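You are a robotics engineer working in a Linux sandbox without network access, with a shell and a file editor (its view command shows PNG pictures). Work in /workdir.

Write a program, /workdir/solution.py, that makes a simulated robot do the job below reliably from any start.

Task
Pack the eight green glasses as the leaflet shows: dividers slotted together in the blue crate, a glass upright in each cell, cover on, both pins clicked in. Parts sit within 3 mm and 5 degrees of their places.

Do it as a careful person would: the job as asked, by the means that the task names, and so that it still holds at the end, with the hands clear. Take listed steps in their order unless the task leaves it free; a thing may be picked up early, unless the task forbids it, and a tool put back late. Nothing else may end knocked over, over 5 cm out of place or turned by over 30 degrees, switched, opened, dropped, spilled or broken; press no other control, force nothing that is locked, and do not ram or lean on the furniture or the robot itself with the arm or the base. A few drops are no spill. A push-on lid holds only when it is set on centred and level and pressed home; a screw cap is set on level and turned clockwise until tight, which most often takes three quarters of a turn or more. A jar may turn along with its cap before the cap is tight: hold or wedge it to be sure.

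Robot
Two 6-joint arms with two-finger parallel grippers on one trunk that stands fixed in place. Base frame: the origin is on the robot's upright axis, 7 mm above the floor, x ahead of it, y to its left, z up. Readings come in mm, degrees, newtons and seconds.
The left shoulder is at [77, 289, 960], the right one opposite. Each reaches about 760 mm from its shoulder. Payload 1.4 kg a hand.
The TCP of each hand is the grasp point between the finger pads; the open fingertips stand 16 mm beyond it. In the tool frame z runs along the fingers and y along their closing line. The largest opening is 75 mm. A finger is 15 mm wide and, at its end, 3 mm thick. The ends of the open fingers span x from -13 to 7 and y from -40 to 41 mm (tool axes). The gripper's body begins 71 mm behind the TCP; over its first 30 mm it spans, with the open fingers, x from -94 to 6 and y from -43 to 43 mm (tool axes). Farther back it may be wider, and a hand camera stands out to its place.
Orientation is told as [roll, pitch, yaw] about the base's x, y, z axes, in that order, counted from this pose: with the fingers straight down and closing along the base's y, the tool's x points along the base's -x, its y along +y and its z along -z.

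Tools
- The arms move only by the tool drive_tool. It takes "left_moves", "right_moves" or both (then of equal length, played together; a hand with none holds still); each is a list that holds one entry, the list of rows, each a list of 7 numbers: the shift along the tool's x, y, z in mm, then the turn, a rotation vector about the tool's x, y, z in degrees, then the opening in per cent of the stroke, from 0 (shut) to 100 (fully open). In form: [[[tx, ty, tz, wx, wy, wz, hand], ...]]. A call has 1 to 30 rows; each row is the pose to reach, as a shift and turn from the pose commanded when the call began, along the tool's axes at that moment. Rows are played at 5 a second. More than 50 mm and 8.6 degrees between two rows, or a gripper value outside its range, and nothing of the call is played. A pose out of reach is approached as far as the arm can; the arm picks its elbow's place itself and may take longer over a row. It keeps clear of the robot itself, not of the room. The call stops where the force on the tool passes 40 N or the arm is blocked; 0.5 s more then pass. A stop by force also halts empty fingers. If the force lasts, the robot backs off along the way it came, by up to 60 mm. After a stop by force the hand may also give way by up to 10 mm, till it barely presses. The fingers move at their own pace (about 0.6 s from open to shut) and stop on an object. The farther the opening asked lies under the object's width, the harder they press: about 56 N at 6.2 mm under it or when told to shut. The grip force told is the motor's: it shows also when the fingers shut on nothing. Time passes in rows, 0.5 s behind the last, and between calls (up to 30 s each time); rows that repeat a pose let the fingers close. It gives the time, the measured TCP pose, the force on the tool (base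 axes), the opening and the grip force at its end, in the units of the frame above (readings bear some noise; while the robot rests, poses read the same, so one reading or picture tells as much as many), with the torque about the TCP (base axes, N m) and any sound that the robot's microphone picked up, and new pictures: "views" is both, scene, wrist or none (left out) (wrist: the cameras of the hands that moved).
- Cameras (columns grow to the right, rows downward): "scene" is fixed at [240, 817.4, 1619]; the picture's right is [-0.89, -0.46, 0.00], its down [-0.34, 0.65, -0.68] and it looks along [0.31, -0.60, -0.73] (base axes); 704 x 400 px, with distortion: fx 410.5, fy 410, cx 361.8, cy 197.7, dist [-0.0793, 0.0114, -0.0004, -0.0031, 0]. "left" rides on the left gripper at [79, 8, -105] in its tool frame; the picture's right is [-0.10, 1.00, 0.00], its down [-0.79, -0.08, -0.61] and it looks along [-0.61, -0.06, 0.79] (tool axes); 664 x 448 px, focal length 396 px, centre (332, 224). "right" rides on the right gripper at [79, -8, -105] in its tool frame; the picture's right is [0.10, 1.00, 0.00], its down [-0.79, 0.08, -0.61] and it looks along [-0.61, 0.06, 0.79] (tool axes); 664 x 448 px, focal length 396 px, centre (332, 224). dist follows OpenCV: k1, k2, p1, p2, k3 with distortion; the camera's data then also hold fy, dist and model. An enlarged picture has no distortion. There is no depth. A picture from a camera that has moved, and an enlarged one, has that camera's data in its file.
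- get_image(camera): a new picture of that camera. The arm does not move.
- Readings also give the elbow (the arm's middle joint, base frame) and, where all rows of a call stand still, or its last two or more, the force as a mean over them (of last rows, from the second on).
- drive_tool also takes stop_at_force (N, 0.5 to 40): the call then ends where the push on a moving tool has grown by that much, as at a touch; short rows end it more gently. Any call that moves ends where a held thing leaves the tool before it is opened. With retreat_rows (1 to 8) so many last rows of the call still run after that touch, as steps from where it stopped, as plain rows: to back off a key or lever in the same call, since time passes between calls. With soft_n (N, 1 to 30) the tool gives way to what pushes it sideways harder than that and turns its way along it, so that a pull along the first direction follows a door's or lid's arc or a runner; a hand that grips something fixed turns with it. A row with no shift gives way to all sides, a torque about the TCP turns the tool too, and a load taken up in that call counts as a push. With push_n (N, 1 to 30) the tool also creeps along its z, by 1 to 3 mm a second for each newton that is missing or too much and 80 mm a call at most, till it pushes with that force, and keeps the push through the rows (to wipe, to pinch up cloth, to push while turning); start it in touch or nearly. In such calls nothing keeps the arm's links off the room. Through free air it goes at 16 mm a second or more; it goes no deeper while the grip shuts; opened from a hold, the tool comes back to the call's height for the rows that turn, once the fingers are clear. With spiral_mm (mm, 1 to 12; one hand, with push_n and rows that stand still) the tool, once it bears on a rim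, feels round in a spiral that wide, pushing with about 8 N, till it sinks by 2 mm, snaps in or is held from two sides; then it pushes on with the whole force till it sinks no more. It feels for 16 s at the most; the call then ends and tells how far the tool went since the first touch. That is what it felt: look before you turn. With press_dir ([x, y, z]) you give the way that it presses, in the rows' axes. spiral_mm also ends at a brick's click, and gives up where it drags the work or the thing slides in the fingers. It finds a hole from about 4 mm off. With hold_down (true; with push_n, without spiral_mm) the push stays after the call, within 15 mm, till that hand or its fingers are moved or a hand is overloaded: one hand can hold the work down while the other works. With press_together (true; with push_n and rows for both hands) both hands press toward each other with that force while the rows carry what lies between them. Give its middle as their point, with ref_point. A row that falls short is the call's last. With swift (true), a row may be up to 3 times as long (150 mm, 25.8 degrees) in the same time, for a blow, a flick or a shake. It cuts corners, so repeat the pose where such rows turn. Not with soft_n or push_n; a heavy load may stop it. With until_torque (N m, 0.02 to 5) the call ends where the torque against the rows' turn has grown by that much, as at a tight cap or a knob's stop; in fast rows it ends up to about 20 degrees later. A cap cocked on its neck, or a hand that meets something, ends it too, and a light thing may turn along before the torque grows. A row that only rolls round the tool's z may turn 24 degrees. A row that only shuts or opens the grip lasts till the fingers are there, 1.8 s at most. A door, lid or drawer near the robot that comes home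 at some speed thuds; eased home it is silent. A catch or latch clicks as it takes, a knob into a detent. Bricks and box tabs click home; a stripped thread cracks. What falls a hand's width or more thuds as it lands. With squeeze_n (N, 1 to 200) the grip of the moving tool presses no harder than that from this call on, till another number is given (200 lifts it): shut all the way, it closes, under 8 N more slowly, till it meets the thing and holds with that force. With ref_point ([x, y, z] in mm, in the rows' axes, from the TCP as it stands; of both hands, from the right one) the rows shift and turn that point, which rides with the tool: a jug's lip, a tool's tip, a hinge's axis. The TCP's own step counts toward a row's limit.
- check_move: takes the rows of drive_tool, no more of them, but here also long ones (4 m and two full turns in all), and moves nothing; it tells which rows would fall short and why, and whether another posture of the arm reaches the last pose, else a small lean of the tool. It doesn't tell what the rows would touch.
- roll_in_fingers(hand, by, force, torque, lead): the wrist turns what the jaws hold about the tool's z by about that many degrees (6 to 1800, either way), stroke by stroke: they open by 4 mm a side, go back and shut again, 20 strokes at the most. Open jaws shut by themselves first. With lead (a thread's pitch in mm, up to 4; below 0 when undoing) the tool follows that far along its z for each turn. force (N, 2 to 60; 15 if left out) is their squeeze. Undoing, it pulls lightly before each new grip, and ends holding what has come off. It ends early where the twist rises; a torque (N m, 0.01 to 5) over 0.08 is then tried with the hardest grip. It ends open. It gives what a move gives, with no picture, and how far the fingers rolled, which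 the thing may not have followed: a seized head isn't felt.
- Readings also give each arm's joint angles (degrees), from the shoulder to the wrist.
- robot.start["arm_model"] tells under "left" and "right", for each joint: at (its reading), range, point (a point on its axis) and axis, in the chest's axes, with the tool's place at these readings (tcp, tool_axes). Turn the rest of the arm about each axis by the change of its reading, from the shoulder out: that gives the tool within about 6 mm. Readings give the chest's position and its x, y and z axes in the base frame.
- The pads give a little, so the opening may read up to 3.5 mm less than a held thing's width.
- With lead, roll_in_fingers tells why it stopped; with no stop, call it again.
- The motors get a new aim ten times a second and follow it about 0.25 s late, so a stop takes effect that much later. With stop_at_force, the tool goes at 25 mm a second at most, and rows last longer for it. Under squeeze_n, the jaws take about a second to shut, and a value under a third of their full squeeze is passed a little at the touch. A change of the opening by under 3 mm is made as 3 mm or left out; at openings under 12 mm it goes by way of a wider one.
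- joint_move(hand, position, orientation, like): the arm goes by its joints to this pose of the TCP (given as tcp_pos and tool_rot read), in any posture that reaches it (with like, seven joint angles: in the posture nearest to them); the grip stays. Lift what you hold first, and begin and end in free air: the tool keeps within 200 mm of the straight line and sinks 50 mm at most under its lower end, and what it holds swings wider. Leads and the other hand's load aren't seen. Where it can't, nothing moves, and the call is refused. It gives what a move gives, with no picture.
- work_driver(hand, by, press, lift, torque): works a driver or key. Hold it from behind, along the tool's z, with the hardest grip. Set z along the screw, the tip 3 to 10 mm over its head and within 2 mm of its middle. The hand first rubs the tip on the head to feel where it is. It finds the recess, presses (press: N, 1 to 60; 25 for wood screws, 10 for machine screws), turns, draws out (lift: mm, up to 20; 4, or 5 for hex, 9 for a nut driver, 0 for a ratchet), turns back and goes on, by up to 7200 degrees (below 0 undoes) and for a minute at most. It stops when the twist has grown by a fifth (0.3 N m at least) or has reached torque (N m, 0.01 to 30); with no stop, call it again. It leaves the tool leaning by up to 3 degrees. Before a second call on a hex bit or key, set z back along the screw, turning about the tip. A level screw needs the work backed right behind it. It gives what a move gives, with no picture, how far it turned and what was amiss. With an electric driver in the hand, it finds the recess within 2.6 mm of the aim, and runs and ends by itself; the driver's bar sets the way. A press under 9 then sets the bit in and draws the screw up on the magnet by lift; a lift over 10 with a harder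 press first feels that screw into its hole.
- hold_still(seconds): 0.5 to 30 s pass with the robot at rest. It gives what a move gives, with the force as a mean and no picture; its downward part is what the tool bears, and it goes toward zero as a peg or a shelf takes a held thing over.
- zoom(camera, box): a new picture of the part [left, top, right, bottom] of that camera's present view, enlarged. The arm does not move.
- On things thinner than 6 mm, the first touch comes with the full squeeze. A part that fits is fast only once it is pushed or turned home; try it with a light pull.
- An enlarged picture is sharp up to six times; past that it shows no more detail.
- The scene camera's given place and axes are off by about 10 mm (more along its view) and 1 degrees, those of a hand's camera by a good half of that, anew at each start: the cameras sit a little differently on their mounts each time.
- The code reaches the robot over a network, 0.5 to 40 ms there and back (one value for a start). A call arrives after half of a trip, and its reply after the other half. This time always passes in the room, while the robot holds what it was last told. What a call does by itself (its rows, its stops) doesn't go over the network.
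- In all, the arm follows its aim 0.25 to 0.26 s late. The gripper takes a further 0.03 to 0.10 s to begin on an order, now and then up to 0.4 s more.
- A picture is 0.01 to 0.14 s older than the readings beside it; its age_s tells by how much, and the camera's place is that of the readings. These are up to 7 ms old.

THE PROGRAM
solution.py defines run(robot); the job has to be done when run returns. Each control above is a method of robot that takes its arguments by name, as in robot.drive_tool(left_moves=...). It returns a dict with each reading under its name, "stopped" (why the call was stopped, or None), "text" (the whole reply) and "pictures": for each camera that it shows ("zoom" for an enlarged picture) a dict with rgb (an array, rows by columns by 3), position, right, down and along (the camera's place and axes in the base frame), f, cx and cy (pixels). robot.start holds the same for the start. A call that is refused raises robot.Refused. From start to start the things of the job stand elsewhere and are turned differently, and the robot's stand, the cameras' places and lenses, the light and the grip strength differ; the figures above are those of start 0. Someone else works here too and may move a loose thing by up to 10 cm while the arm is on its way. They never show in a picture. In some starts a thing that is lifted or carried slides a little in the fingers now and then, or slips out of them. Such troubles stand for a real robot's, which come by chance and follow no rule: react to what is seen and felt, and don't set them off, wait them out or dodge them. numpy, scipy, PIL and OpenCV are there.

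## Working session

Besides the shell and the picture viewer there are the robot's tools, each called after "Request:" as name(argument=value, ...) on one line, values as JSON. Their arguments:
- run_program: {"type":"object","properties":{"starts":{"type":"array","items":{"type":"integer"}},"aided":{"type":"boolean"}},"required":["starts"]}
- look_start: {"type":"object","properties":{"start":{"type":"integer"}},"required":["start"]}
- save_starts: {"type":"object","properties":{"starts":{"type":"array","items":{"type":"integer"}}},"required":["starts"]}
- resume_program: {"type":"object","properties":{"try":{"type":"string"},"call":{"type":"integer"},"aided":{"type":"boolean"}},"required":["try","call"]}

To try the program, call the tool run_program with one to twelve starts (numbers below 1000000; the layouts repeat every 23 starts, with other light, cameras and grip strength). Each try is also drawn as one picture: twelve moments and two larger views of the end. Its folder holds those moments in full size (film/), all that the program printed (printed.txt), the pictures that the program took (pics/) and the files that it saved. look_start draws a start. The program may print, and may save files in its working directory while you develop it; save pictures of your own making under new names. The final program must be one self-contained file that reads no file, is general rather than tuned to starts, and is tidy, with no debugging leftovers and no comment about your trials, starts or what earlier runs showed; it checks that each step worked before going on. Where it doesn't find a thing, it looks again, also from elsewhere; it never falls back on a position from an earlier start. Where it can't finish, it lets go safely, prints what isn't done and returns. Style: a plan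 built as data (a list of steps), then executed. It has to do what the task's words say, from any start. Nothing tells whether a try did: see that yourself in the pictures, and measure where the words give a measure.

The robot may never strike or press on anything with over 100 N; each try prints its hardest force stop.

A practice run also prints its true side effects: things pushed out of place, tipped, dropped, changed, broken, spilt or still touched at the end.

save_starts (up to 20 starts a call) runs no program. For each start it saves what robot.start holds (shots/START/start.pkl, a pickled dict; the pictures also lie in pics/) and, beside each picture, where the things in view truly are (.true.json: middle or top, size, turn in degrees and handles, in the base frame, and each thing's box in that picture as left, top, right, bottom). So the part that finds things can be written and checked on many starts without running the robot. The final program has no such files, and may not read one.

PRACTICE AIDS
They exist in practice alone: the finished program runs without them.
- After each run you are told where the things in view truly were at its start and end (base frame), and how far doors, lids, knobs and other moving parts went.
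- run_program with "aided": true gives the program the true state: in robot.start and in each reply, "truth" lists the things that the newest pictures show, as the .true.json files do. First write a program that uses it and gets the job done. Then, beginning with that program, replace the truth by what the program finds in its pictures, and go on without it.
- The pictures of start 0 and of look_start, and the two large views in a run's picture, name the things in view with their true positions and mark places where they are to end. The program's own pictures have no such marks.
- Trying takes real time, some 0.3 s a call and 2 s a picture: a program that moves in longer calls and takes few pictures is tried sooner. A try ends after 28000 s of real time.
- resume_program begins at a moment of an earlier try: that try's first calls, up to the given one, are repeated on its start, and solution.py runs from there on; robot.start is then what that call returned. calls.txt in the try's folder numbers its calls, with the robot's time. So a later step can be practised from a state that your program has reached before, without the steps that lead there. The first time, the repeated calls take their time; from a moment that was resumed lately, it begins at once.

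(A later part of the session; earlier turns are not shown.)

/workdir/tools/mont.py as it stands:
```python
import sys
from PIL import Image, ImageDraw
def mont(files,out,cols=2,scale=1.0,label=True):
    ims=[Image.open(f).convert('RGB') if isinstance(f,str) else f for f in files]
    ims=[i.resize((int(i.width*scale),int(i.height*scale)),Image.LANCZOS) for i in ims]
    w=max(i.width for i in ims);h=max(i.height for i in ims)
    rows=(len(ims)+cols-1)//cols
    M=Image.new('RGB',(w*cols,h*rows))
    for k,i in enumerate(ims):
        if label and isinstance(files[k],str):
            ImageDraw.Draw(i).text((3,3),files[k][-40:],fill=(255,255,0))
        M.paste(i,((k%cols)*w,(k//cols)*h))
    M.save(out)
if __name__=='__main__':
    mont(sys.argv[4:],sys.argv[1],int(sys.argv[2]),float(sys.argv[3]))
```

View /tmp/m349.png

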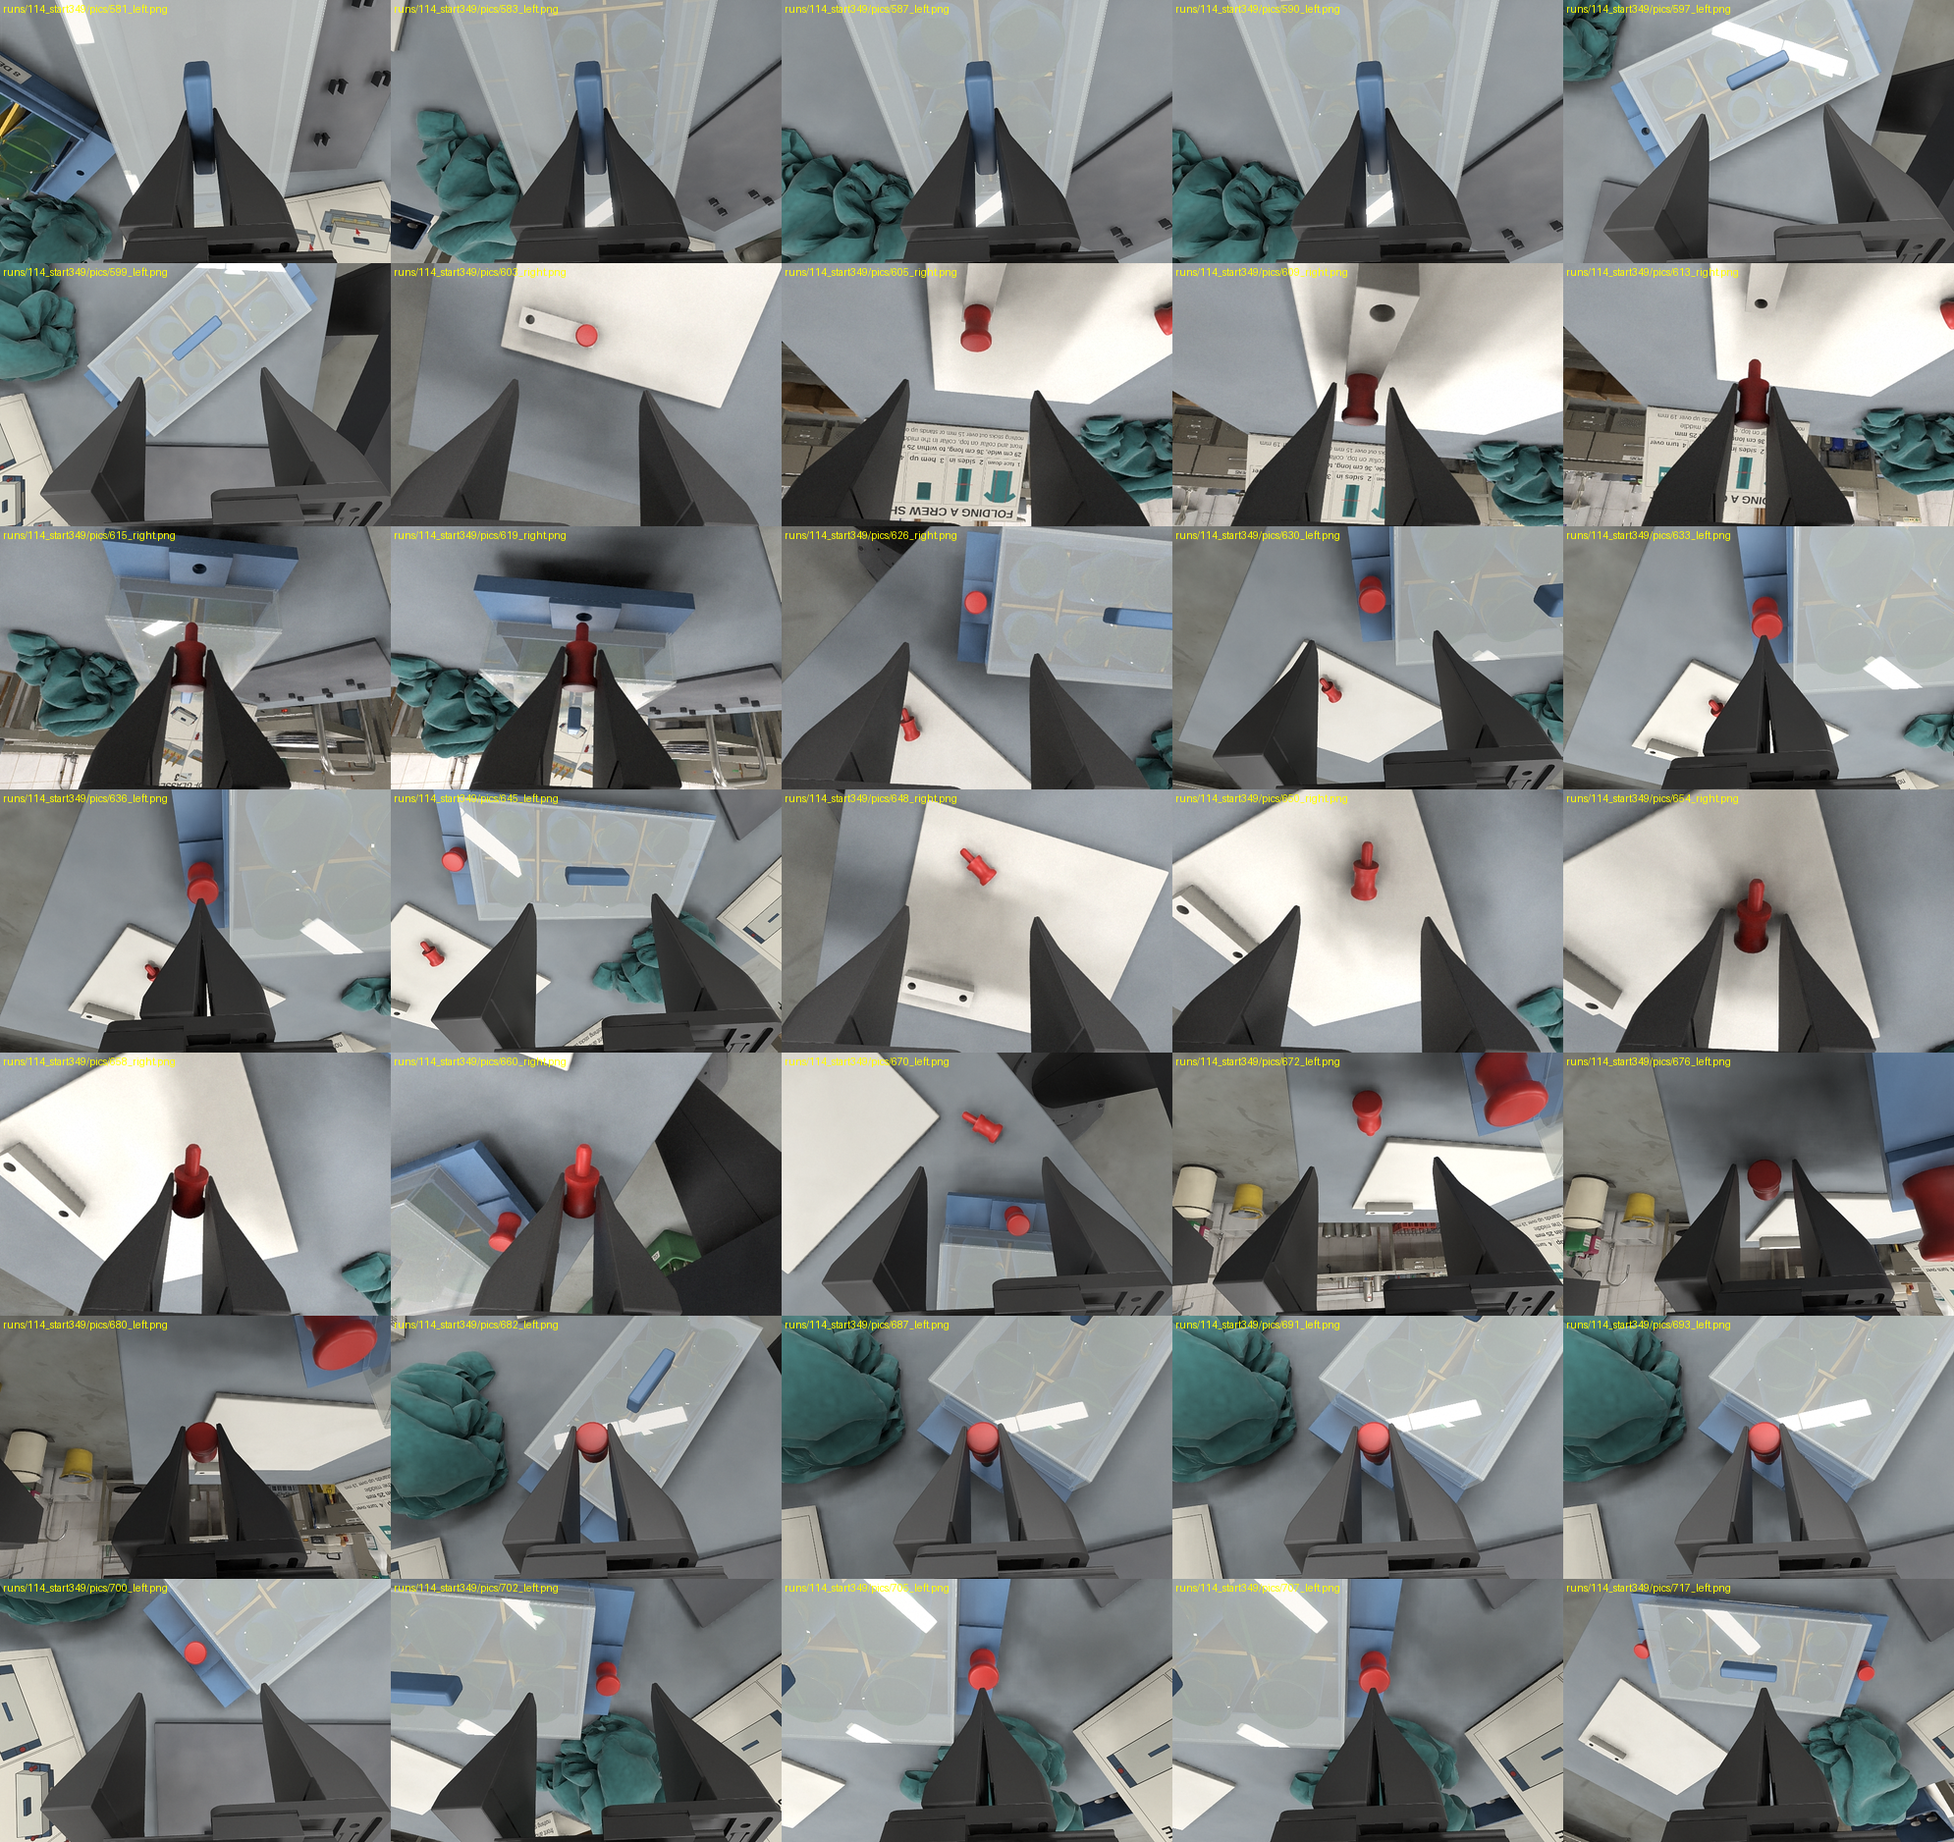

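```bash
cd /workdir; cat exp/dev.py; cat tools/lib.py; cat tools/judge.py; ls exp tools
```

```text
# ======== development harness (not part of the final program)
import pickle, time, sys, traceback
np.set_printoptions(precision=1,suppress=True,linewidth=220)
DEV=dict(pics=[],calls=[],truth=None,t=0.,n=0,marks=[])
def say(*a): print('[%d %.0fs p%d]'%(DEV['n'],DEV['t'],len(DEV['pics'])-1),*a,flush=True)
DROP=dict(rows=None)
def maybe_drop(robot,name,kw):
    if DROP['rows'] is None or name!='drive_tool' or not JOB.busy.held: return
    a=JOB.busy; key=a.hand+'_moves'; rows=[list(r) for r in kw[key][0]]; k=DROP['rows']
    if k>=len(rows): DROP['rows']-=len(rows); return
    DROP['rows']=None; rows=(rows+rows[-1:]*3)[:k+3]
    for r in rows[k:]: r[6]=min(100,(a.width+9)/.75)
    robot.drive_tool(**{key:[rows]}); DEV['n']+=1; r=robot.drive_tool(**{key:[[[0]*7]*3]}); say('NOTE practice drop'); return {**r,'stopped':'the held thing left the tool'}
class Rec:
    def __init__(s,robot): s.r=robot; s.start=robot.start; s.Refused=robot.Refused; DEV['truth']=robot.start.get('truth')
    def __getattr__(s,name):
        def f(**kw):
            DEV['n']+=1
            try: r=maybe_drop(s.r,name,kw) or getattr(s.r,name)(**kw)
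            except s.Refused as e: say('REFUSED',name,e); raise
            DEV['t']=r.get('time_s',DEV['t'])
            if r.get('pictures'): DEV['truth']=r.get('truth')
            DEV['calls'].append((name,kw,{k:v for k,v in r.items() if k not in('pictures','truth')}))
            extra=[l for l in r.get('text','').split('\n') if l and not l.startswith(('time_s','left_','right_','chest')) and 'joints allow' not in l and (r.get('stopped') or 'stops so far' not in l)]
            if name in('drive_tool','joint_move','hold_still') and (extra or r.get('stopped')): say('TEXT',name,r.get('stopped'),' | '.join(extra)[:300])
            return r
        return f
_picture=Arm.picture
def _pic(self,box=None):
    p=_picture(self); p.k=len(DEV['pics'])
    DEV['pics'].append(dict(cam=self.hand if box is None else 'zoom',hand=self.hand,eye=p.eye.copy(),gains=p.gains,f=p.focal,c=p.centre,clear=cv2.imencode('.png',p.clear)[1],truth=DEV['truth'],
        tool=self.tool,hold=self.hold.copy(),held=self.held and self.held.kind.name,width=self.width,n=DEV['n'],t=DEV['t']))
    return p
Arm.picture=_pic
_cal=Arm.calibrate
def _calib(self,S):
    C,m=_cal(self,S)
    if len(S)>=10 or m.max()>9: say('cal',self.hand,C[:3,3],'%.1f'%heading(C),m,self.errors if len(S)>=10 else '')
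    return C,m
Arm.calibrate=_calib
def true_things(name): return [t for t in DEV['truth'] or [] if name in t['name']]
NAMES={LONG:'long div',SHORT:'short div',COVER:'cover',GLASS:'dessert',PIN:'pin',CRATE:'blue glass',HOLDER:'holder'}
def true_in_crate(kind,near):
    c=true_things('blue glass'); T=true_things(NAMES[kind])
    if not c or not T: return None
    C=facing(pose((*c[0]['centre'][:2],c[0]['foot_top_z'][0]),turn((0,0,c[0]['yaw']))),JOB.bench.crate.frame)
    return min((np.r_[apply(inverse(C),(*t['centre'][:2],t['foot_top_z'][0]))-near,t['tilt']] for t in T),key=lambda d:np.linalg.norm(d[:3]))
_refit=refit
def refit(picture,shape,guess,*a):
    f=_refit(picture,shape,guess,*a); who=sys._getframe(1).f_code.co_name
    if who.startswith(('<','find')) or who=='seen' and a[1][0]<1: return f
    say('  fit',who,'%.2f'%f.share,f.count,difference(guess,f.frame))
    e=shape(apply(inverse(f.frame),picture.eye[:3,3])); DEV.setdefault('fits',[]).append((getattr(picture,'k',None),who,Edges(*(np.float32(c) if c.ndim>1 else c for c in e))._asdict(),f.frame,guess)); return f
def traced(cls,name,before=None,after=None):
    old=getattr(cls,name)
    def new(self,*a,**k):
        if before: say(name.upper(),*before(self,*a,**k))
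        r=old(self,*a,**k)
        w=after and after(self,r,*a,**k)
        if w: say(name,'->',*w)
        return r
    setattr(cls,name,new)
def snapshot():
    B=JOB.bench; K=lambda t:B.things.index(t) if t in B.things else None
    DEV.setdefault('states',{})[DEV['n']]=pickle.dumps(dict(things=[(t.kind.name,{k:v for k,v in vars(t).items() if k not in('kind','shape')}) for t in B.things],bench={k:([tuple(b) for b in v] if k=='clutter' else v) for k,v in vars(B).items() if k not in('things','bare','fallen')},
        arms={h:({k:v for k,v in vars(a).items() if k not in('robot','held')},K(a.held)) for h,a in JOB.arms.items()},busy=JOB.busy and JOB.busy.hand)); DEV['bare']=np.float32(B.bare); return 'call %d cpu %.0f'%(DEV['n'],time.process_time())
def restore(J,D,n):
    S=pickle.loads(D['states'][n]); B=J.bench; vars(B).update(S['bench']); B.clutter=[Block(*b) for b in B.clutter]; B.bare=D['bare']; B.things=[]
    if 'back' not in S['bench']: b=B.clutter.pop(0); B.back=b.frame@shift(-b.half[0],0,-b.half[2])
    for name,v in S['things']: t=Thing([k for k in NAMES if k.name==name][0],v['frame']); vars(t).update(v); B.things.append(t)
    for h,(v,k) in S['arms'].items(): vars(J.arms[h]).update(v); J.arms[h].held=None if k is None else B.things[k]
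    J.busy=S['busy'] and J.arms[S['busy']]
_init=Packer.__init__
def _newinit(self,robot):
    global JOB
    JOB=self
    if 'RESUME' in globals():
        def apart(r):
            T=[d for d in pickle.load(open('/workdir/runs/%s/dev.pkl'%r[0],'rb'))['pics'] if d['n']<=r[1]][-1]['truth']
            return np.mean([min(np.linalg.norm(np.subtract(a['centre'],b['centre'])) for b in T) for a in robot.start['truth']])
        run_,n=min(RESUME,key=apart); print('resumed',run_,n); robot.start={**pickle.load(open('/workdir/shots/0/start.pkl','rb'))}; _init(self,robot); restore(self,pickle.load(open('/workdir/runs/%s/dev.pkl'%run_,'rb')),n); DEV['n']=n; del PLAN[:2]
    else: _init(self,robot)
Packer.__init__=_newinit
traced(Packer,'carry',lambda s,k:(k.name,len(s.bench.vacant(k)),snapshot()))
traced(Chooser,'route',lambda s,t,g:(snapshot(),))
traced(Chooser,'crate_move',lambda s:(snapshot(),[(k.name[:5],len(s.bench.of(k))) for k in FINDERS]),lambda s,r:(r and (int(r[0].arm),difference(s.bench.crate.frame,facing(r[1],s.bench.crate.frame))),))
traced(Packer,'take',lambda s,a,t,m:(a.hand,t.kind.name,t.middle,'tilt %.0f lean %.0f cost %.1f grip'%(tilt(t.frame),180-tilt(t.frame@t.kind.holds[m.twin,m.grip]),m.cost),m.grip),lambda s,r,a,t,m:('width',a.width,'lag',a.lag))
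traced(Packer,'insert',None,lambda s,r,a,seat,m:('TRUE',[true_in_crate(k,seat[:3,3]) for k,ss in SEATS.items() if any(np.allclose(x[:3,3],seat[:3,3]) for x in ss)]))
traced(Packer,'offer',None,lambda s,r,a,seat,o:(r,o,'%.1f'%s.height(a,seat)))
traced(Packer,'click_in',lambda s,p:(snapshot(),),lambda s,r,p:(s.busy.hand,'lean %.0f'%(180-tilt(s.busy.tool)),p.clicked,true_in_crate(PIN,p.seat[:3,3])))
traced(Arm,'press',None,lambda s,r,f,o=None:(f,s.tool[:3,3],DEV['calls'][-1][2].get(s.hand+'_ft_force')) if f>4 else None)
traced(Scout,'locate_crate',lambda s,a:(a.hand,),lambda s,r,a:(s.bench.crate.frame[:3,3],heading(s.bench.crate.frame)))
def held_error(s,r,a,p):
    F=inverse(s.bench.crate.frame)@a.tool@a.hold; c=true_things('blue glass'); T=true_things(NAMES[a.held.kind]); m=apply(F,a.held.kind.middle)
    if not c or not T: return ('width',a.width)
    C=facing(pose((*c[0]['centre'][:2],c[0]['foot_top_z'][0]),turn((0,0,c[0]['yaw']))),s.bench.crate.frame)
    t=min(T,key=lambda t:np.linalg.norm(apply(inverse(C),t['centre'])-m))
    return 'width',a.width,'true-est',apply(inverse(C),t['centre'])-m,'yaw %.1f tilt %s/%.1f'%(wrap(t['yaw']-c[0]['yaw']-heading(F),90),t['tilt'],tilt(F))
traced(Packer,'see_held',None,held_error)
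traced(Packer,'rock',lambda s,a,seat,o:('%.1f'%s.height(a,seat),'%.3f'%(inverse(s.bench.crate.frame)@a.tool@a.hold)[2,0]),lambda s,r,a,seat,o:(r,'%.1f'%s.height(a,seat)))
traced(Packer,'regrip',lambda s,a,m:())
traced(Packer,'set_down',lambda s,a,f:(f[:3,3],))
import builtins
def print(*a,**k):
    builtins.print(*a,**k)
    if a and isinstance(a[0],Exception) and not isinstance(a[0],Trouble): builtins.print('UNEXPECTED',traceback.format_exc())
_run=globals().get('run')
def run(robot):
    old=sys.stdout; sys.stdout=open('out.txt','w'); t=time.process_time()
    try: (globals().get('experiment') or _run)(Rec(robot))
    except Exception: traceback.print_exc(file=sys.stdout); print(traceback.format_exc().split("\n")[-2],file=old)
    finally:
        say('cpu %.0f'%(time.process_time()-t)); pickle.dump(DEV,open('dev.pkl','wb')); sys.stdout.close(); sys.stdout=old
import sys,pickle,json,glob,os,time
os.environ.setdefault('OMP_NUM_THREADS','1'); os.environ.setdefault('OPENBLAS_NUM_THREADS','1')
sys.path.insert(0,'/workdir/tools')
for _f in sorted(glob.glob(os.environ.get('SRC','/workdir/src')+'/*.py')): exec(compile(open(_f).read(),_f,'exec'))
from PIL import Image
from mont import mont
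np.set_printoptions(precision=2,suppress=True,linewidth=200)
def load(run):
    log=pickle.load(open(run+'/log.pkl','rb')); out=[]; last={}
    F={c:sorted(glob.glob(f'{run}/pics/*_{c}.png'),key=lambda f:int(os.path.basename(f).split('_')[0])) for c in ('left','right','scene','zoom')}
    for i,(name,kw,r) in enumerate(log):
        if 'left_tcp_pos' in r or 'right_tcp_pos' in r: last={**last,**r}
        for c,p in (r.get('pictures') or {}).items():
            f=F[c].pop(0) if F[c] else ''
            out.append(dict(i=i,cam=c,of=kw.get('camera',c),file=f,p=p,state=last,truth=r.get('truth')))
    return log,out
def rgb(d): return np.array(Image.open(d['file']).convert('RGB'))
def camT(p):
    U,_,V=np.linalg.svd(np.array([p['right'],p['down'],p['along']]).T); return pose(p['position'],U@V)
def draw(pic,items,z=1,box=None,clear=False,text=None):
    im=np.clip(as_float(pic),0,255).astype(np.uint8)
    if clear: im=np.where(pic.clear[...,None]>0,im,im//2+np.uint8([60,0,60]))
    l,t,r,b=box or (0,0,664,448)
    v=cv2.resize(im[t:b,l:r],None,fx=z,fy=z,interpolation=cv2.INTER_CUBIC)
    for k,(shape,T) in enumerate(items):
        e=shape(apply(inverse(T),pic.eye[:3,3])); X=apply(T,e.points)
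        for u in pic.project(X):
            x,y=((u-[l,t]+.5)*z-.5).round().astype(int)
            if 0<=x<v.shape[1] and 0<=y<v.shape[0]: v[y:y+2,x:x+2]=(255,0,255) if e.cue[0]!=RED else (0,255,255)
    if text: cv2.putText(v,text,(4,14),0,.5,(255,255,0),1)
    return Image.fromarray(v)
def drawfit(pic,shape,T,size=(664,448),reach=2.5,text=None,pad=12):
    e=shape(apply(inverse(T),pic.eye[:3,3]));X=apply(T,e.points);vis=pic.sees(X);U=pic.project(X)[vis]
    if not len(U): U=pic.project(X)
    lo=np.maximum(U.min(0)-pad,0);hi=np.minimum(U.max(0)+pad,[664,448]);z=min(np.array(size)/np.maximum(hi-lo,10))
    v=cv2.warpAffine(np.clip(as_float(pic),0,255).astype(np.uint8),np.array([[z,0,-lo[0]*z],[0,z,-lo[1]*z]]),size,flags=cv2.INTER_CUBIC)
    s=seek_edges(pic,shape,T,reach);good=set()
    if s: er,_=misfit(pic,T,*s[:3]);good={tuple(x) for x in s[0][abs(er)<.4*reach]}
    for u,x in zip(U,e.points[vis]):
        a,b=((u-lo)*z).round().astype(int);v[max(b-1,0):b+1,max(a-1,0):a+1]=(0,255,0) if tuple(x) in good else (255,0,255)
    if text: cv2.putText(v,text,(4,14),0,.45,(255,255,0),1)
    return Image.fromarray(v)
class Run:
    def __init__(s,run):
        s.run=run if '/' in run else sorted(glob.glob(f'runs/*_start{run}'))[-1]; s.D=pickle.load(open(s.run+'/dev.pkl','rb')); s.P=s.D['pics']
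        F={c:sorted(glob.glob(f'{s.run}/pics/*_{c}.png'),key=lambda f:int(os.path.basename(f).split('_')[0])) for c in ('left','right','zoom')}
        for c in F:
            mine=[d for d in s.P if d['cam']==c]
            fs=F[c][len(F[c])-len(mine):] if len(F[c])>=len(mine) else F[c][(c!='zoom'):]
            for d,f in zip(mine,fs): d['file']=f
    def pic(s,k):
        d=s.P[k]; p=Picture(dict(rgb=rgb(d),f=d['f'],cx=d['c'][0]+.5,cy=d['c'][1]+.5),d['eye'],d['gains']); p.clear=cv2.imdecode(d['clear'],0); p.d=d; p.k=k; return p
    def marks(s,n): return [(s.pic(k),T) for m,k,T in s.D['marks'] if m==n]
def plane(p,T,o,a,b,ra,rb,z,step=5):
    A,Bv=np.meshgrid(np.arange(*ra,1/z),np.arange(rb[1],rb[0],-1/z)); X=np.array(o)+A[...,None]*np.array(a)+Bv[...,None]*np.array(b)
    v=np.clip(sample(as_float(p),p.project(apply(T,X)),cv2.INTER_CUBIC),0,255).astype(np.uint8)
    for x in range(-(-int(ra[0])//step)*step,int(ra[1]),step):
        i=int(round((x-ra[0])*z))
        if x%(2*step)==0: cv2.putText(v,str(x),(i-10,10),0,.35,(0,255,255),1)
        for y in range(-(-int(rb[0])//step)*step,int(rb[1]),step):
            j=int(round((rb[1]-y)*z)); v[j:j+2,i:i+2]=(255,0,255)
            if y%(2*step)==0: cv2.putText(v,str(y),(0,j+4),0,.35,(0,255,255),1)
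    return Image.fromarray(v)
def mapview(B,pics,extra=()):
    G=FINE; acc=np.zeros(G.xy.shape[:2]+(3,)); w=np.zeros(G.xy.shape[:2])
    for p in pics:
        for c in range(3): f,s=G.flatten(p,as_float(p)[...,c],B.table); acc[...,c]+=f
        w+=s
    im=np.ascontiguousarray(np.clip(acc/np.maximum(w,1e-3)[...,None],0,255).astype(np.uint8))
    cs,_=cv2.findContours(cv2.resize((B.bare>0).astype(np.uint8),im.shape[1::-1]),cv2.RETR_LIST,cv2.CHAIN_APPROX_NONE); cv2.drawContours(im,cs,-1,(0,255,0),1)
    for col,bl in (((255,0,255),B.clutter),((255,255,0),B.blocks()),((255,0,0),extra)):
        for f,h,*_ in bl:
            P=(apply(f,corners(-h,h))[:,:2]-G.corner)/G.cell; cv2.polylines(im,[cv2.convexHull(P[:,::-1].round().astype(np.int32))],True,col,1)
    return Image.fromarray(im[::-1,::-1][40:,100:-130])
class Rb: pass
def state(R,n):
    r=Rb(); r.start=pickle.load(open('/workdir/shots/0/start.pkl','rb')); J=Packer(r); n=max(k for k in R.D['states'] if k<=n); S=pickle.loads(R.D['states'][n]); B=J.bench
    vars(B).update(S['bench']); B.clutter=[Block(*b) for b in B.clutter]; B.bare=R.D['bare']; B.things=[]
    if 'back' not in S['bench']: b=B.clutter.pop(0); B.back=b.frame@shift(-b.half[0],0,-b.half[2])
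    for name,v in S['things']: t=Thing([k for k in (CRATE,*FINDERS) if k.name==name][0],v['frame']); vars(t).update(v); B.things.append(t)
    for h,(v,k) in S['arms'].items(): vars(J.arms[h]).update(v); J.arms[h].held=None if k is None else B.things[k]
    return J
def track(R,name):
    last=None
    for k,d in enumerate(R.P):
        now=[(t['centre'],t['yaw'],t['tilt']) for t in d['truth'] or [] if name in t['name']]
        if now and (last is None or any(min(np.linalg.norm(np.subtract(a[0],b[0])) for b in last)>2.5 for a in now)): print('p%d c%d'%(k,d['n']),now); last=now
def gshape(th,patch=None):
    def f(eye):
        if eye[2] - GLASS_HEIGHT < th * math.hypot(eye[0], eye[1]):
            return (patch or GLASS_PATCH)(eye)
        through = GLASS_FLOOR.points + (eye - GLASS_FLOOR.points) * (GLASS_HEIGHT - 10.5) / max(eye[2] - 10.5, 1)
        outer = ((GLASS_FOOT.points - eye) * GLASS_FOOT.side).sum(1) > 0.06 * eye[2]
        return join([GLASS_RIM, keep(GLASS_FLOOR, np.hypot(through[:, 0], through[:, 1]) < 20),
                 keep(GLASS_FOOT, outer == (eye[2] > 0))] + limbs((4, 22), (58, 24.3), eye, ANY, 6))
    return f
FR=(1.5,0.6,1.5,1.8,2,1.8)
# stdin lines: start | crate x y z yaw | kind letter followed by x y z triples ...
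import sys,numpy as np
SE={'L':[(0,0,1)],'S':[(x,0,1) for x in(-64,0,64)],'G':[(x,y,14.3) for x in(-96,-32,32,96) for y in(-30,30)],'C':[(0,0,45.5)],'P':[(-152.4,0,22.5),(152.4,0,22.5)]}
for l in sys.stdin:
    if not l.strip(): continue
    p=l.split('|'); c=np.array(p[1].split(),float); items=[(q.split()[0],np.array(q.split()[1:],float).reshape(-1,3)) for q in p[2:]]
    def miss(yaw):
        a=np.radians(yaw); R=np.array([[np.cos(a),np.sin(a),0],[-np.sin(a),np.cos(a),0],[0,0,1]]); out={}
        for k,P in items:
            D=np.linalg.norm(((P-c[:3])@R.T)[:,None]-np.array(SE[k])[None],axis=2); assert len(set(D.argmin(1)))==len(P); out[k]=D.min(1)
        return out
    # the crate's turn is told in whole degrees: the pins fix the fraction
    yaw=min(c[3]+np.linspace(-.5,.5,21),key=lambda y:(miss(y).get('P',np.array([abs(y-c[3])]))**2).sum())
    print(p[0],' '.join('%s(%d) %.1f'%(k,len(v),v.max()) for k,v in miss(yaw).items()),' glasses',np.round(np.sort(miss(yaw)['G']),1))
exp:
cycles.py
dev.py
e1.py
e114.py
e143.py
e152.py
e172.py
e2.py
e20.py
e21.py
e3.py
e30.py
e31.py
e4.py
e46.py
e5.py
e6.py
e7.py
e8.py
e9.py
e_crook.py
e_drop.py
e_jolt.py
e_off.py
e_push.py
e_regrip.py
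ebis.py
queue.txt
r185.py
rec.py

tools:
arm_id0.py
arm_id1.py
ba.py
cmp_route.py
col.py
crate_ba.py
crate_fit.py
crop.py
data.py
dims.py
dims2.py
ed.py
fin.py
g.sh
gl.py
gl2.py
judge.py
kfit.py
lib.py
mem.py
mont.py
off.py
packed.py
pins.py
plan.sh
pp.sh
push.py
q.py
q2.py
reach.py
reach2.py
rel.py
replay.py
s.py
slides.py
slips.py
t_bias.py
t_crate.py
t_crate2.py
t_cyc.py
t_div.py
t_fall.py
t_find.py
t_fing.py
t_fing2.py
t_gl.py
t_held.py
t_hold.py
t_hold2.py
t_jam.py
t_jolt.py
t_jump.py
t_kin.py
t_lag.py
t_map.py
t_move.py
t_moves.py
t_near.py
t_pin.py
t_pin2.py
t_pins.py
t_plan.py
t_push.py
t_regrip.py
t_route.py
t_seat.py
t_shift.py
topmap.py
v.py
```

```bash
cd /workdir; cat src/b_things.py; grep -n "def \|^class " src/c_vision.py src/e_find.py src/f_bench.py src/h_scene.py
```

```text
# ---------------------------------------------------------------- kinds of things

SPARE = 7.0  # how much wider than the thing the fingers open where room is short


def grips(places, leans):
    """Tool poses on a thing: at these (x, z) places, closing along its y and leaning camera-down about that line."""
    return np.array([shift(x, 0, z) @ spin(y=-lean) @ pose(axes=FINGERS_DOWN) for x, z in places for lean in leans])


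def bite(tools, depth):
    """The same grips, drawn back till the fingertips reach `depth` under each place."""
    lowest = (tools[:, 2, :3] @ FINGER_BACK.T).min(1)
    return np.array([tool @ shift(z=(depth + low) / -tool[2, 2]) for tool, low in zip(tools, lowest)])


def ring(levels, count=8):
    return np.concatenate([circle(UP * z, radius, 1, ANY, count).points for z, radius in levels])


def lattice(low, high, step=34.0):
    return np.array(list(itertools.product(*(np.linspace(a, b, 1 + math.ceil((b - a) / step))
                                             for a, b in zip(low, high)))))


@dataclass(eq=False)
class Kind:
    """What a sort of thing looks like, how much room it takes and how it is handled."""
    name: str
    count: int
    shape: object
    bulk: list
    colour: str
    grips: object = ()
    widths: object = 0.0  # between the fingers, for each grip
    qualms: object = 0.0  # how much worse than the best each grip is
    weight: float = 0.0
    entry: float = 0.0  # how far over its seat it meets the seat's rim
    lift: float = 0.0  # how far it goes straight up and down
    aside: float = 0.0  # how far from its plane a camera has to be to see it well
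    play: tuple = (2.5, 2.5, 1, 0.7, 0.7, 0.7)  # how it can be shifted and turned in its seat
    perches: tuple = ()  # how it can be stuck over its seat
    leeway: float = 2.3  # how far it may be seen off its seat before it is put in anew
    shares: tuple = (0.45, 0.85)  # of its edges that must show in the hand for it to be seen, and to be seen well
    round: bool = False
    seated: object = None  # what shows of it in its seat, where that is not all of it
    opaque: object = None  # the corners of what can't be seen through, where that is not all of it

    def __post_init__(self):
        self.hull = np.concatenate([ring([(low[2], high[0]), (high[2], high[0])], 12) if self.round
                                    else lattice(low, high) for low, high in self.bulk])
        self.opaque = self.hull if self.opaque is None else self.opaque
        self.seated = self.seated or self.shape
        self.middle = (self.hull.min(0) + self.hull.max(0)) / 2
        self.twins = np.array([spin(z=angle) for angle in range(0, 360, 10 if self.round else 180)])
        self.holds = self.twins[:, None] @ np.reshape(self.grips, (-1, 4, 4))
        self.widths, self.qualms = (np.broadcast_to(values, len(self.grips)) for values in (self.widths, self.qualms))

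    def centred(self, frame):
        """What shows of a thing that is turned like this frame, as a shape about its middle."""
        return placed(GLASS_PATCH if self is GLASS and tilt(frame) > 35 else self.shape, pose(-self.middle))


def divider(name, count, half, slots, slots_up, offsets):
    places = [(x, DIVIDER_HEIGHT - 8) for x in offsets]
    deep, shallow = (bite(grips(places, range(-30, 41, 5)), depth) for depth in (14, 8))
    tools = np.r_[deep, shallow]
    qualms = 0.2 * (tools[:, 0, 3] / 30) ** 2 + np.repeat([0, 0.7], len(deep))
    return Kind(name, count, divider_shape(half, slots, slots_up), [box(half, 1.5, 0, DIVIDER_HEIGHT)], 'yellow', tools,
                widths=3, qualms=qualms, weight=half / 300, entry=CRATE_TOP - FLOOR, lift=66, aside=64,
                play=(0.3, 0.6, 3, 0.1, 2, 0.4), perches=[shift(z=height) for height in (5, 12, 20, 28)],
                seated=divider_top(half))


def round_grips(depth, *groups):
    """Grips, widths and qualms from groups of them; the fingertips reach `depth` beyond the thing's axis."""
    rows = ((tool @ shift(1.3, 0, depth - 16), *rest) for tools, *rest in groups for tool in tools)
    return map(np.array, zip(*rows))


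def endwise(length, off_axis):
    return [shift(z=length / 2) @ spin(x=way) @ shift(z=-off_axis) for way in (90, -90)], length


ACROSS = (75, 90, 105, -75, -90, -105)
GLASS_GRIPS = round_grips(
    12.5, (grips([(0, GLASS_HEIGHT - 8)], range(-55, 81, 5)), 48.5, 0),
    # for a glass that has fallen over:
    (grips([(0, 20)], ACROSS), 46, 2), (grips([(0, 46)], ACROSS), 48, 2),
    (grips([(0, 12)], (130, 139, 150, -130)), 45.4, 2), (*endwise(GLASS_HEIGHT, 16), 3),
    (grips([(-5, 3)], (128, 133, 138)), 45, 8), (grips([(5, 63)], (-38, -43, -48)), 48.5, 8))
PIN_GRIPS = round_grips(
    6.5, (grips([(0, 29)], (15, 30, 40, 46, 50, 55, 60, 125, -125, *ACROSS)), 21, 0),
    (grips([(0, 39)], (-56, -62, -68)), 21, 0), (grips([(0, 39)], (-45, -50)), 21, 0.5),
    (grips([(0, 29)], (0, -15)), 21, 0.8),  # the head hides the tip from the camera
    # for a pin that lies hemmed in or stands on its head:
    (grips([(0, 19), (0, 39)], ACROSS), 20.5, 1.5), (*endwise(PIN_LENGTH, 0), 2),
    (grips([(0, 7)], (*ACROSS[3:], 125, 135, -135, -145)), 7.9, 2))
PIN_TOUCHES = np.concatenate([  # the shut fingers' lowest corner bears on the middle of the head
    grips([(0, PIN_LENGTH)], [lean]) @ shift(-np.clip(lean / 2, -5, 5), 0, -16) for lean in range(-35, 56, 5)])

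LONG = divider('long divider', 1, LONG_HALF, (PITCH, 0, -PITCH), True, (-38, -28, 26, 36))
SHORT = divider('short divider', 3, SHORT_HALF, (0,), False, (-36, -28, -20))
GLASS = Kind('glass', 8, glass_shape, [box(GLASS_RADIUS, GLASS_RADIUS, 0, GLASS_HEIGHT)], 'green', *GLASS_GRIPS,
             weight=1.6, entry=CRATE_TOP - FLOOR, lift=85, play=(4, 4, 0.2, 0.2, 0.2, 0.01), round=True,
             leeway=1.9, shares=(0.6, 0.6), seated=lambda eye: GLASS_RIM)
COVER = Kind('cover', 1, cover_shape(),
             [box(COVER_LENGTH, COVER_WIDTH, 0, COVER_HEIGHT), box(CRATE_LENGTH, TAB_WIDTH, 0, TAB),
              box(HANDLE_LENGTH, 7, COVER_HEIGHT, HANDLE_TOP)], 'blue',
             bite(grips([(0, HANDLE_TOP - 10)], range(-30, 46, 5)), 9),
             widths=14, weight=2.0, entry=CRATE_TOP - LEDGE, lift=55, play=(3, 3, 3, 2, 2, 1),
             perches=[shift(z=10)] + [shift(z=5) @ spin(2 * x, y) for x, y, _ in ring([(0, 2.1)], 4)],
             opaque=corners(*box(HANDLE_LENGTH, 7, COVER_HEIGHT, HANDLE_TOP)))
PIN = Kind('pin', 2, Turned(PIN_PROFILE, RED), [box(10.5, 10.5, PIN_SHAFT, PIN_LENGTH), box(4, 4, 0, PIN_SHAFT)],
           'red', *PIN_GRIPS, weight=0.1, entry=PIN_SHAFT, lift=62, play=(1, 1, 4, 3, 3, 0.01),
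           perches=[shift(z=5), shift(z=10)] + [shift(z=9) @ pose(axes=turn(lean)) for lean in ring([(0, 13)])],
           round=True, seated=Turned(PIN_PROFILE[3:], RED))
PIN_HEAD = Kind('pin', 0, PIN.shape, PIN.bulk, 'red', PIN_TOUCHES, widths=-SPARE, lift=30, round=True)
CRATE = Kind('crate', 1, EMPTY_CRATE, [box(CRATE_BODY, CRATE_WIDTH, 0, FLOOR), *EMPTY_CRATE.blocks], 'blue',
             shift(y=(INNER_WIDTH + CRATE_WIDTH) / 2) @ bite(grips([(-40, 38), (24, 38)], range(-20, 41, 10)), 24),
             widths=10.5, weight=4.4, lift=25)
HOLDER = Kind('pin holder', 1, holder_shape(), [box(*HOLDER_SIZE[:2], 0, HOLDER_SIZE[2])], 'white')
SEATS = {  # where the parts go, in the crate's frame
    LONG: [shift(z=FLOOR)],
    SHORT: [shift(k * PITCH, 0, FLOOR) @ spin(z=90) for k in (-1, 0, 1)],
    GLASS: [shift(x, y, FLOOR) for x in (-96, -32, 32, 96) for y in (-30, 30)],
    COVER: [shift(z=LEDGE)],
    PIN: [shift(x, 0, LEDGE + TAB - PIN_SHAFT) for x in (-HOLE, HOLE)],
}


class Thing:
    def __init__(self, kind, frame):
        if kind.round:
            frame = frame @ spin(z=math.degrees(math.atan2(frame[2, 1], frame[2, 0])))  # its y is level
        self.kind, self.frame = kind, frame
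        self.seat = None  # its pose in the crate's frame, once it is there
        self.leeway = kind.leeway
        self.clicked = False
        self.looks = 0  # each close look at it is from another side
        self.qualms = 0.0  # about the ways of taking it that have failed

    @property
    def middle(self):
        return apply(self.frame, self.kind.middle)

    @property
    def hull(self):
        return apply(self.frame, self.kind.hull)

    def best_side(self, place):
        """The direction from which it is best seen by an arm that stands at this place."""
        return UP + self.frame[:3, 1] * np.sign(self.frame[:3, 1] @ (place - self.middle)) * self.kind.aside / 120

    def shun(self, hold):
        alike = np.linalg.norm((self.kind.holds - hold) * [1, 1, 1, 0.04], axis=(2, 3)) < 0.7
        self.qualms = self.qualms + 1.5 * alike

    def is_at(self, other):
        return self.kind is other.kind and np.linalg.norm(self.middle - other.middle) < 18

    def is_in(self, seat):
        return self.seat is not None and np.allclose(self.seat[:3, 3], seat[:3, 3])

    def contains(self, point):
        size = np.maximum(self.kind.hull.max(0) - self.kind.middle, 14) * 1.1
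        return (abs(apply(inverse(self.frame), point) - self.kind.middle) < size).all()
src/c_vision.py:7:class Picture:
src/c_vision.py:10:    def __init__(self, data, eye, gains):
src/c_vision.py:17:    def project(self, points):
src/c_vision.py:21:    def rays(self, pixels):
src/c_vision.py:25:    def hide(self, hulls, margin=5):
src/c_vision.py:32:    def without(self, hulls):
src/c_vision.py:38:    def scale(self, point):
src/c_vision.py:42:    def sees(self, points):
src/c_vision.py:45:    def colours(self, pixels):
src/c_vision.py:53:def as_float(picture):
src/c_vision.py:58:def mask(picture, colour):
src/c_vision.py:76:def sample(image, pixels, how=cv2.INTER_LINEAR):
src/c_vision.py:84:def seek_edges(picture, shape, frame, reach):
src/c_vision.py:105:    def moved(by):
src/c_vision.py:129:def nudge(change):
src/c_vision.py:133:def difference(frame, other):
src/c_vision.py:139:def misfit(picture, frame, points, pixels, normal):
src/c_vision.py:149:def fit(pictures, shape, guess, freedom, reaches=(12, 7, 4, 2.5), start=None):
src/c_vision.py:170:def refit(picture, shape, guess, slack, freedom, jumps=(), margin=0.06):
src/e_find.py:4:class Grid:
src/e_find.py:7:    def __init__(self, cell):
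src/e_find.py:11:    def level(self, height):
src/e_find.py:14:    def at(self, values, points):
src/e_find.py:18:    def flatten(self, picture, image, height):
src/e_find.py:33:def best_fit(fits, enough):
src/e_find.py:44:def find_crate(picture, table, shape, slack):
src/e_find.py:49:def fit_crate(picture, colour, table, shape, slack):
src/e_find.py:71:def footprint(picture, image, heights):
src/e_find.py:78:def patches(cells, least):
src/e_find.py:87:def find_dividers(kind, picture, table):
src/e_find.py:98:def find_covers(kind, picture, table, rolls=(0,), pitches=(0,)):
src/e_find.py:109:def find_covered_crate(picture, table, shape):
src/e_find.py:115:def find_glasses(kind, picture, table):
src/e_find.py:141:def find_pins(kind, picture, table):
src/e_find.py:145:        def place(height):
src/e_find.py:160:def find_holders(kind, picture, table):
src/e_find.py:178:def stances(kind):
src/e_find.py:189:def match_outline(kind, picture, table, outline):
src/e_find.py:212:def find_fallen(kind, picture, table):
src/e_find.py:227:def find(kind, pictures, table, known=(), finder=None):
src/f_bench.py:7:def block(frame, low, high, is_round=False):
src/f_bench.py:12:def blocks_of(kind, frame):
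src/f_bench.py:20:def gaps(blocks, balls):
src/f_bench.py:37:def balls_at(frames, balls):
src/f_bench.py:43:def as_balls(points, radius=0.0):
src/f_bench.py:47:def wrist_balls(hand, tools):
src/f_bench.py:52:class Bench:
src/f_bench.py:55:    def __init__(self):
src/f_bench.py:65:    def unseen(self, middle):
src/f_bench.py:70:    def of(self, *kinds):
src/f_bench.py:73:    def missing(self, kind):
src/f_bench.py:76:    def loose(self, kind):
src/f_bench.py:80:    def crate(self):
src/f_bench.py:84:    def packed(self):
src/f_bench.py:87:    def vacant(self, kind):
src/f_bench.py:90:    def strays(self, kind):
src/f_bench.py:95:    def crate_shape(self):
src/f_bench.py:103:    def set_crate(self, frame):
src/f_bench.py:108:    def vacate(self, thing):
src/f_bench.py:120:    def lose(self, thing, frame):
src/f_bench.py:129:    def scenery(self):
src/f_bench.py:138:    def fixed(self):
src/f_bench.py:141:    def headroom(self, balls):
src/f_bench.py:146:    def blocks(self, skip=()):
src/f_bench.py:151:    def clearance(self, arm, tools):
src/f_bench.py:159:    def travel(self, arm, goal):
src/f_bench.py:184:    def views(self, arm, points, distances, direction=UP, leans=(0, 12, 24, 36), pixel=(0, -95)):
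src/f_bench.py:202:    def shares(arm, tools, points):
src/f_bench.py:210:    def look(self, arm, points, distances, direction=UP, **options):
src/f_bench.py:218:    def peek(self, arm, tool, points, aside=0):
src/f_bench.py:228:    def map_table(self, albums):
src/f_bench.py:230:        def beside(thing):
src/f_bench.py:260:    def behind_things(self):
src/h_scene.py:10:class Scout:
src/h_scene.py:13:    def __init__(self, robot):
src/h_scene.py:19:    def use(self, hand):
src/h_scene.py:27:    def rest(self, arm):
src/h_scene.py:32:    def wake(self):
src/h_scene.py:37:    def search_crate(self, arm, near=None):
src/h_scene.py:50:    def calibrate(self, arm, near=None):
src/h_scene.py:81:    def get_ready(self):
src/h_scene.py:100:    def sweep(self, hand, height, spots):
src/h_scene.py:110:    def survey(self):
src/h_scene.py:120:    def search(self, kind):
src/h_scene.py:122:        def looks():
src/h_scene.py:138:    def review(self, picture, kind, focus=None):
src/h_scene.py:161:    def inspect(self, arm, thing):
src/h_scene.py:178:    def see_thing(self, picture, thing, slack, least=0.55):
src/h_scene.py:194:    def see_crate(self, arm, picture, slack, least=0.55):
src/h_scene.py:205:    def locate_crate(self, arm):
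src/h_scene.py:214:    def seat_seen(self, picture, thing):
src/h_scene.py:225:    def confirm(self, arm, thing, picture=None):
src/h_scene.py:227:        def looks():
```

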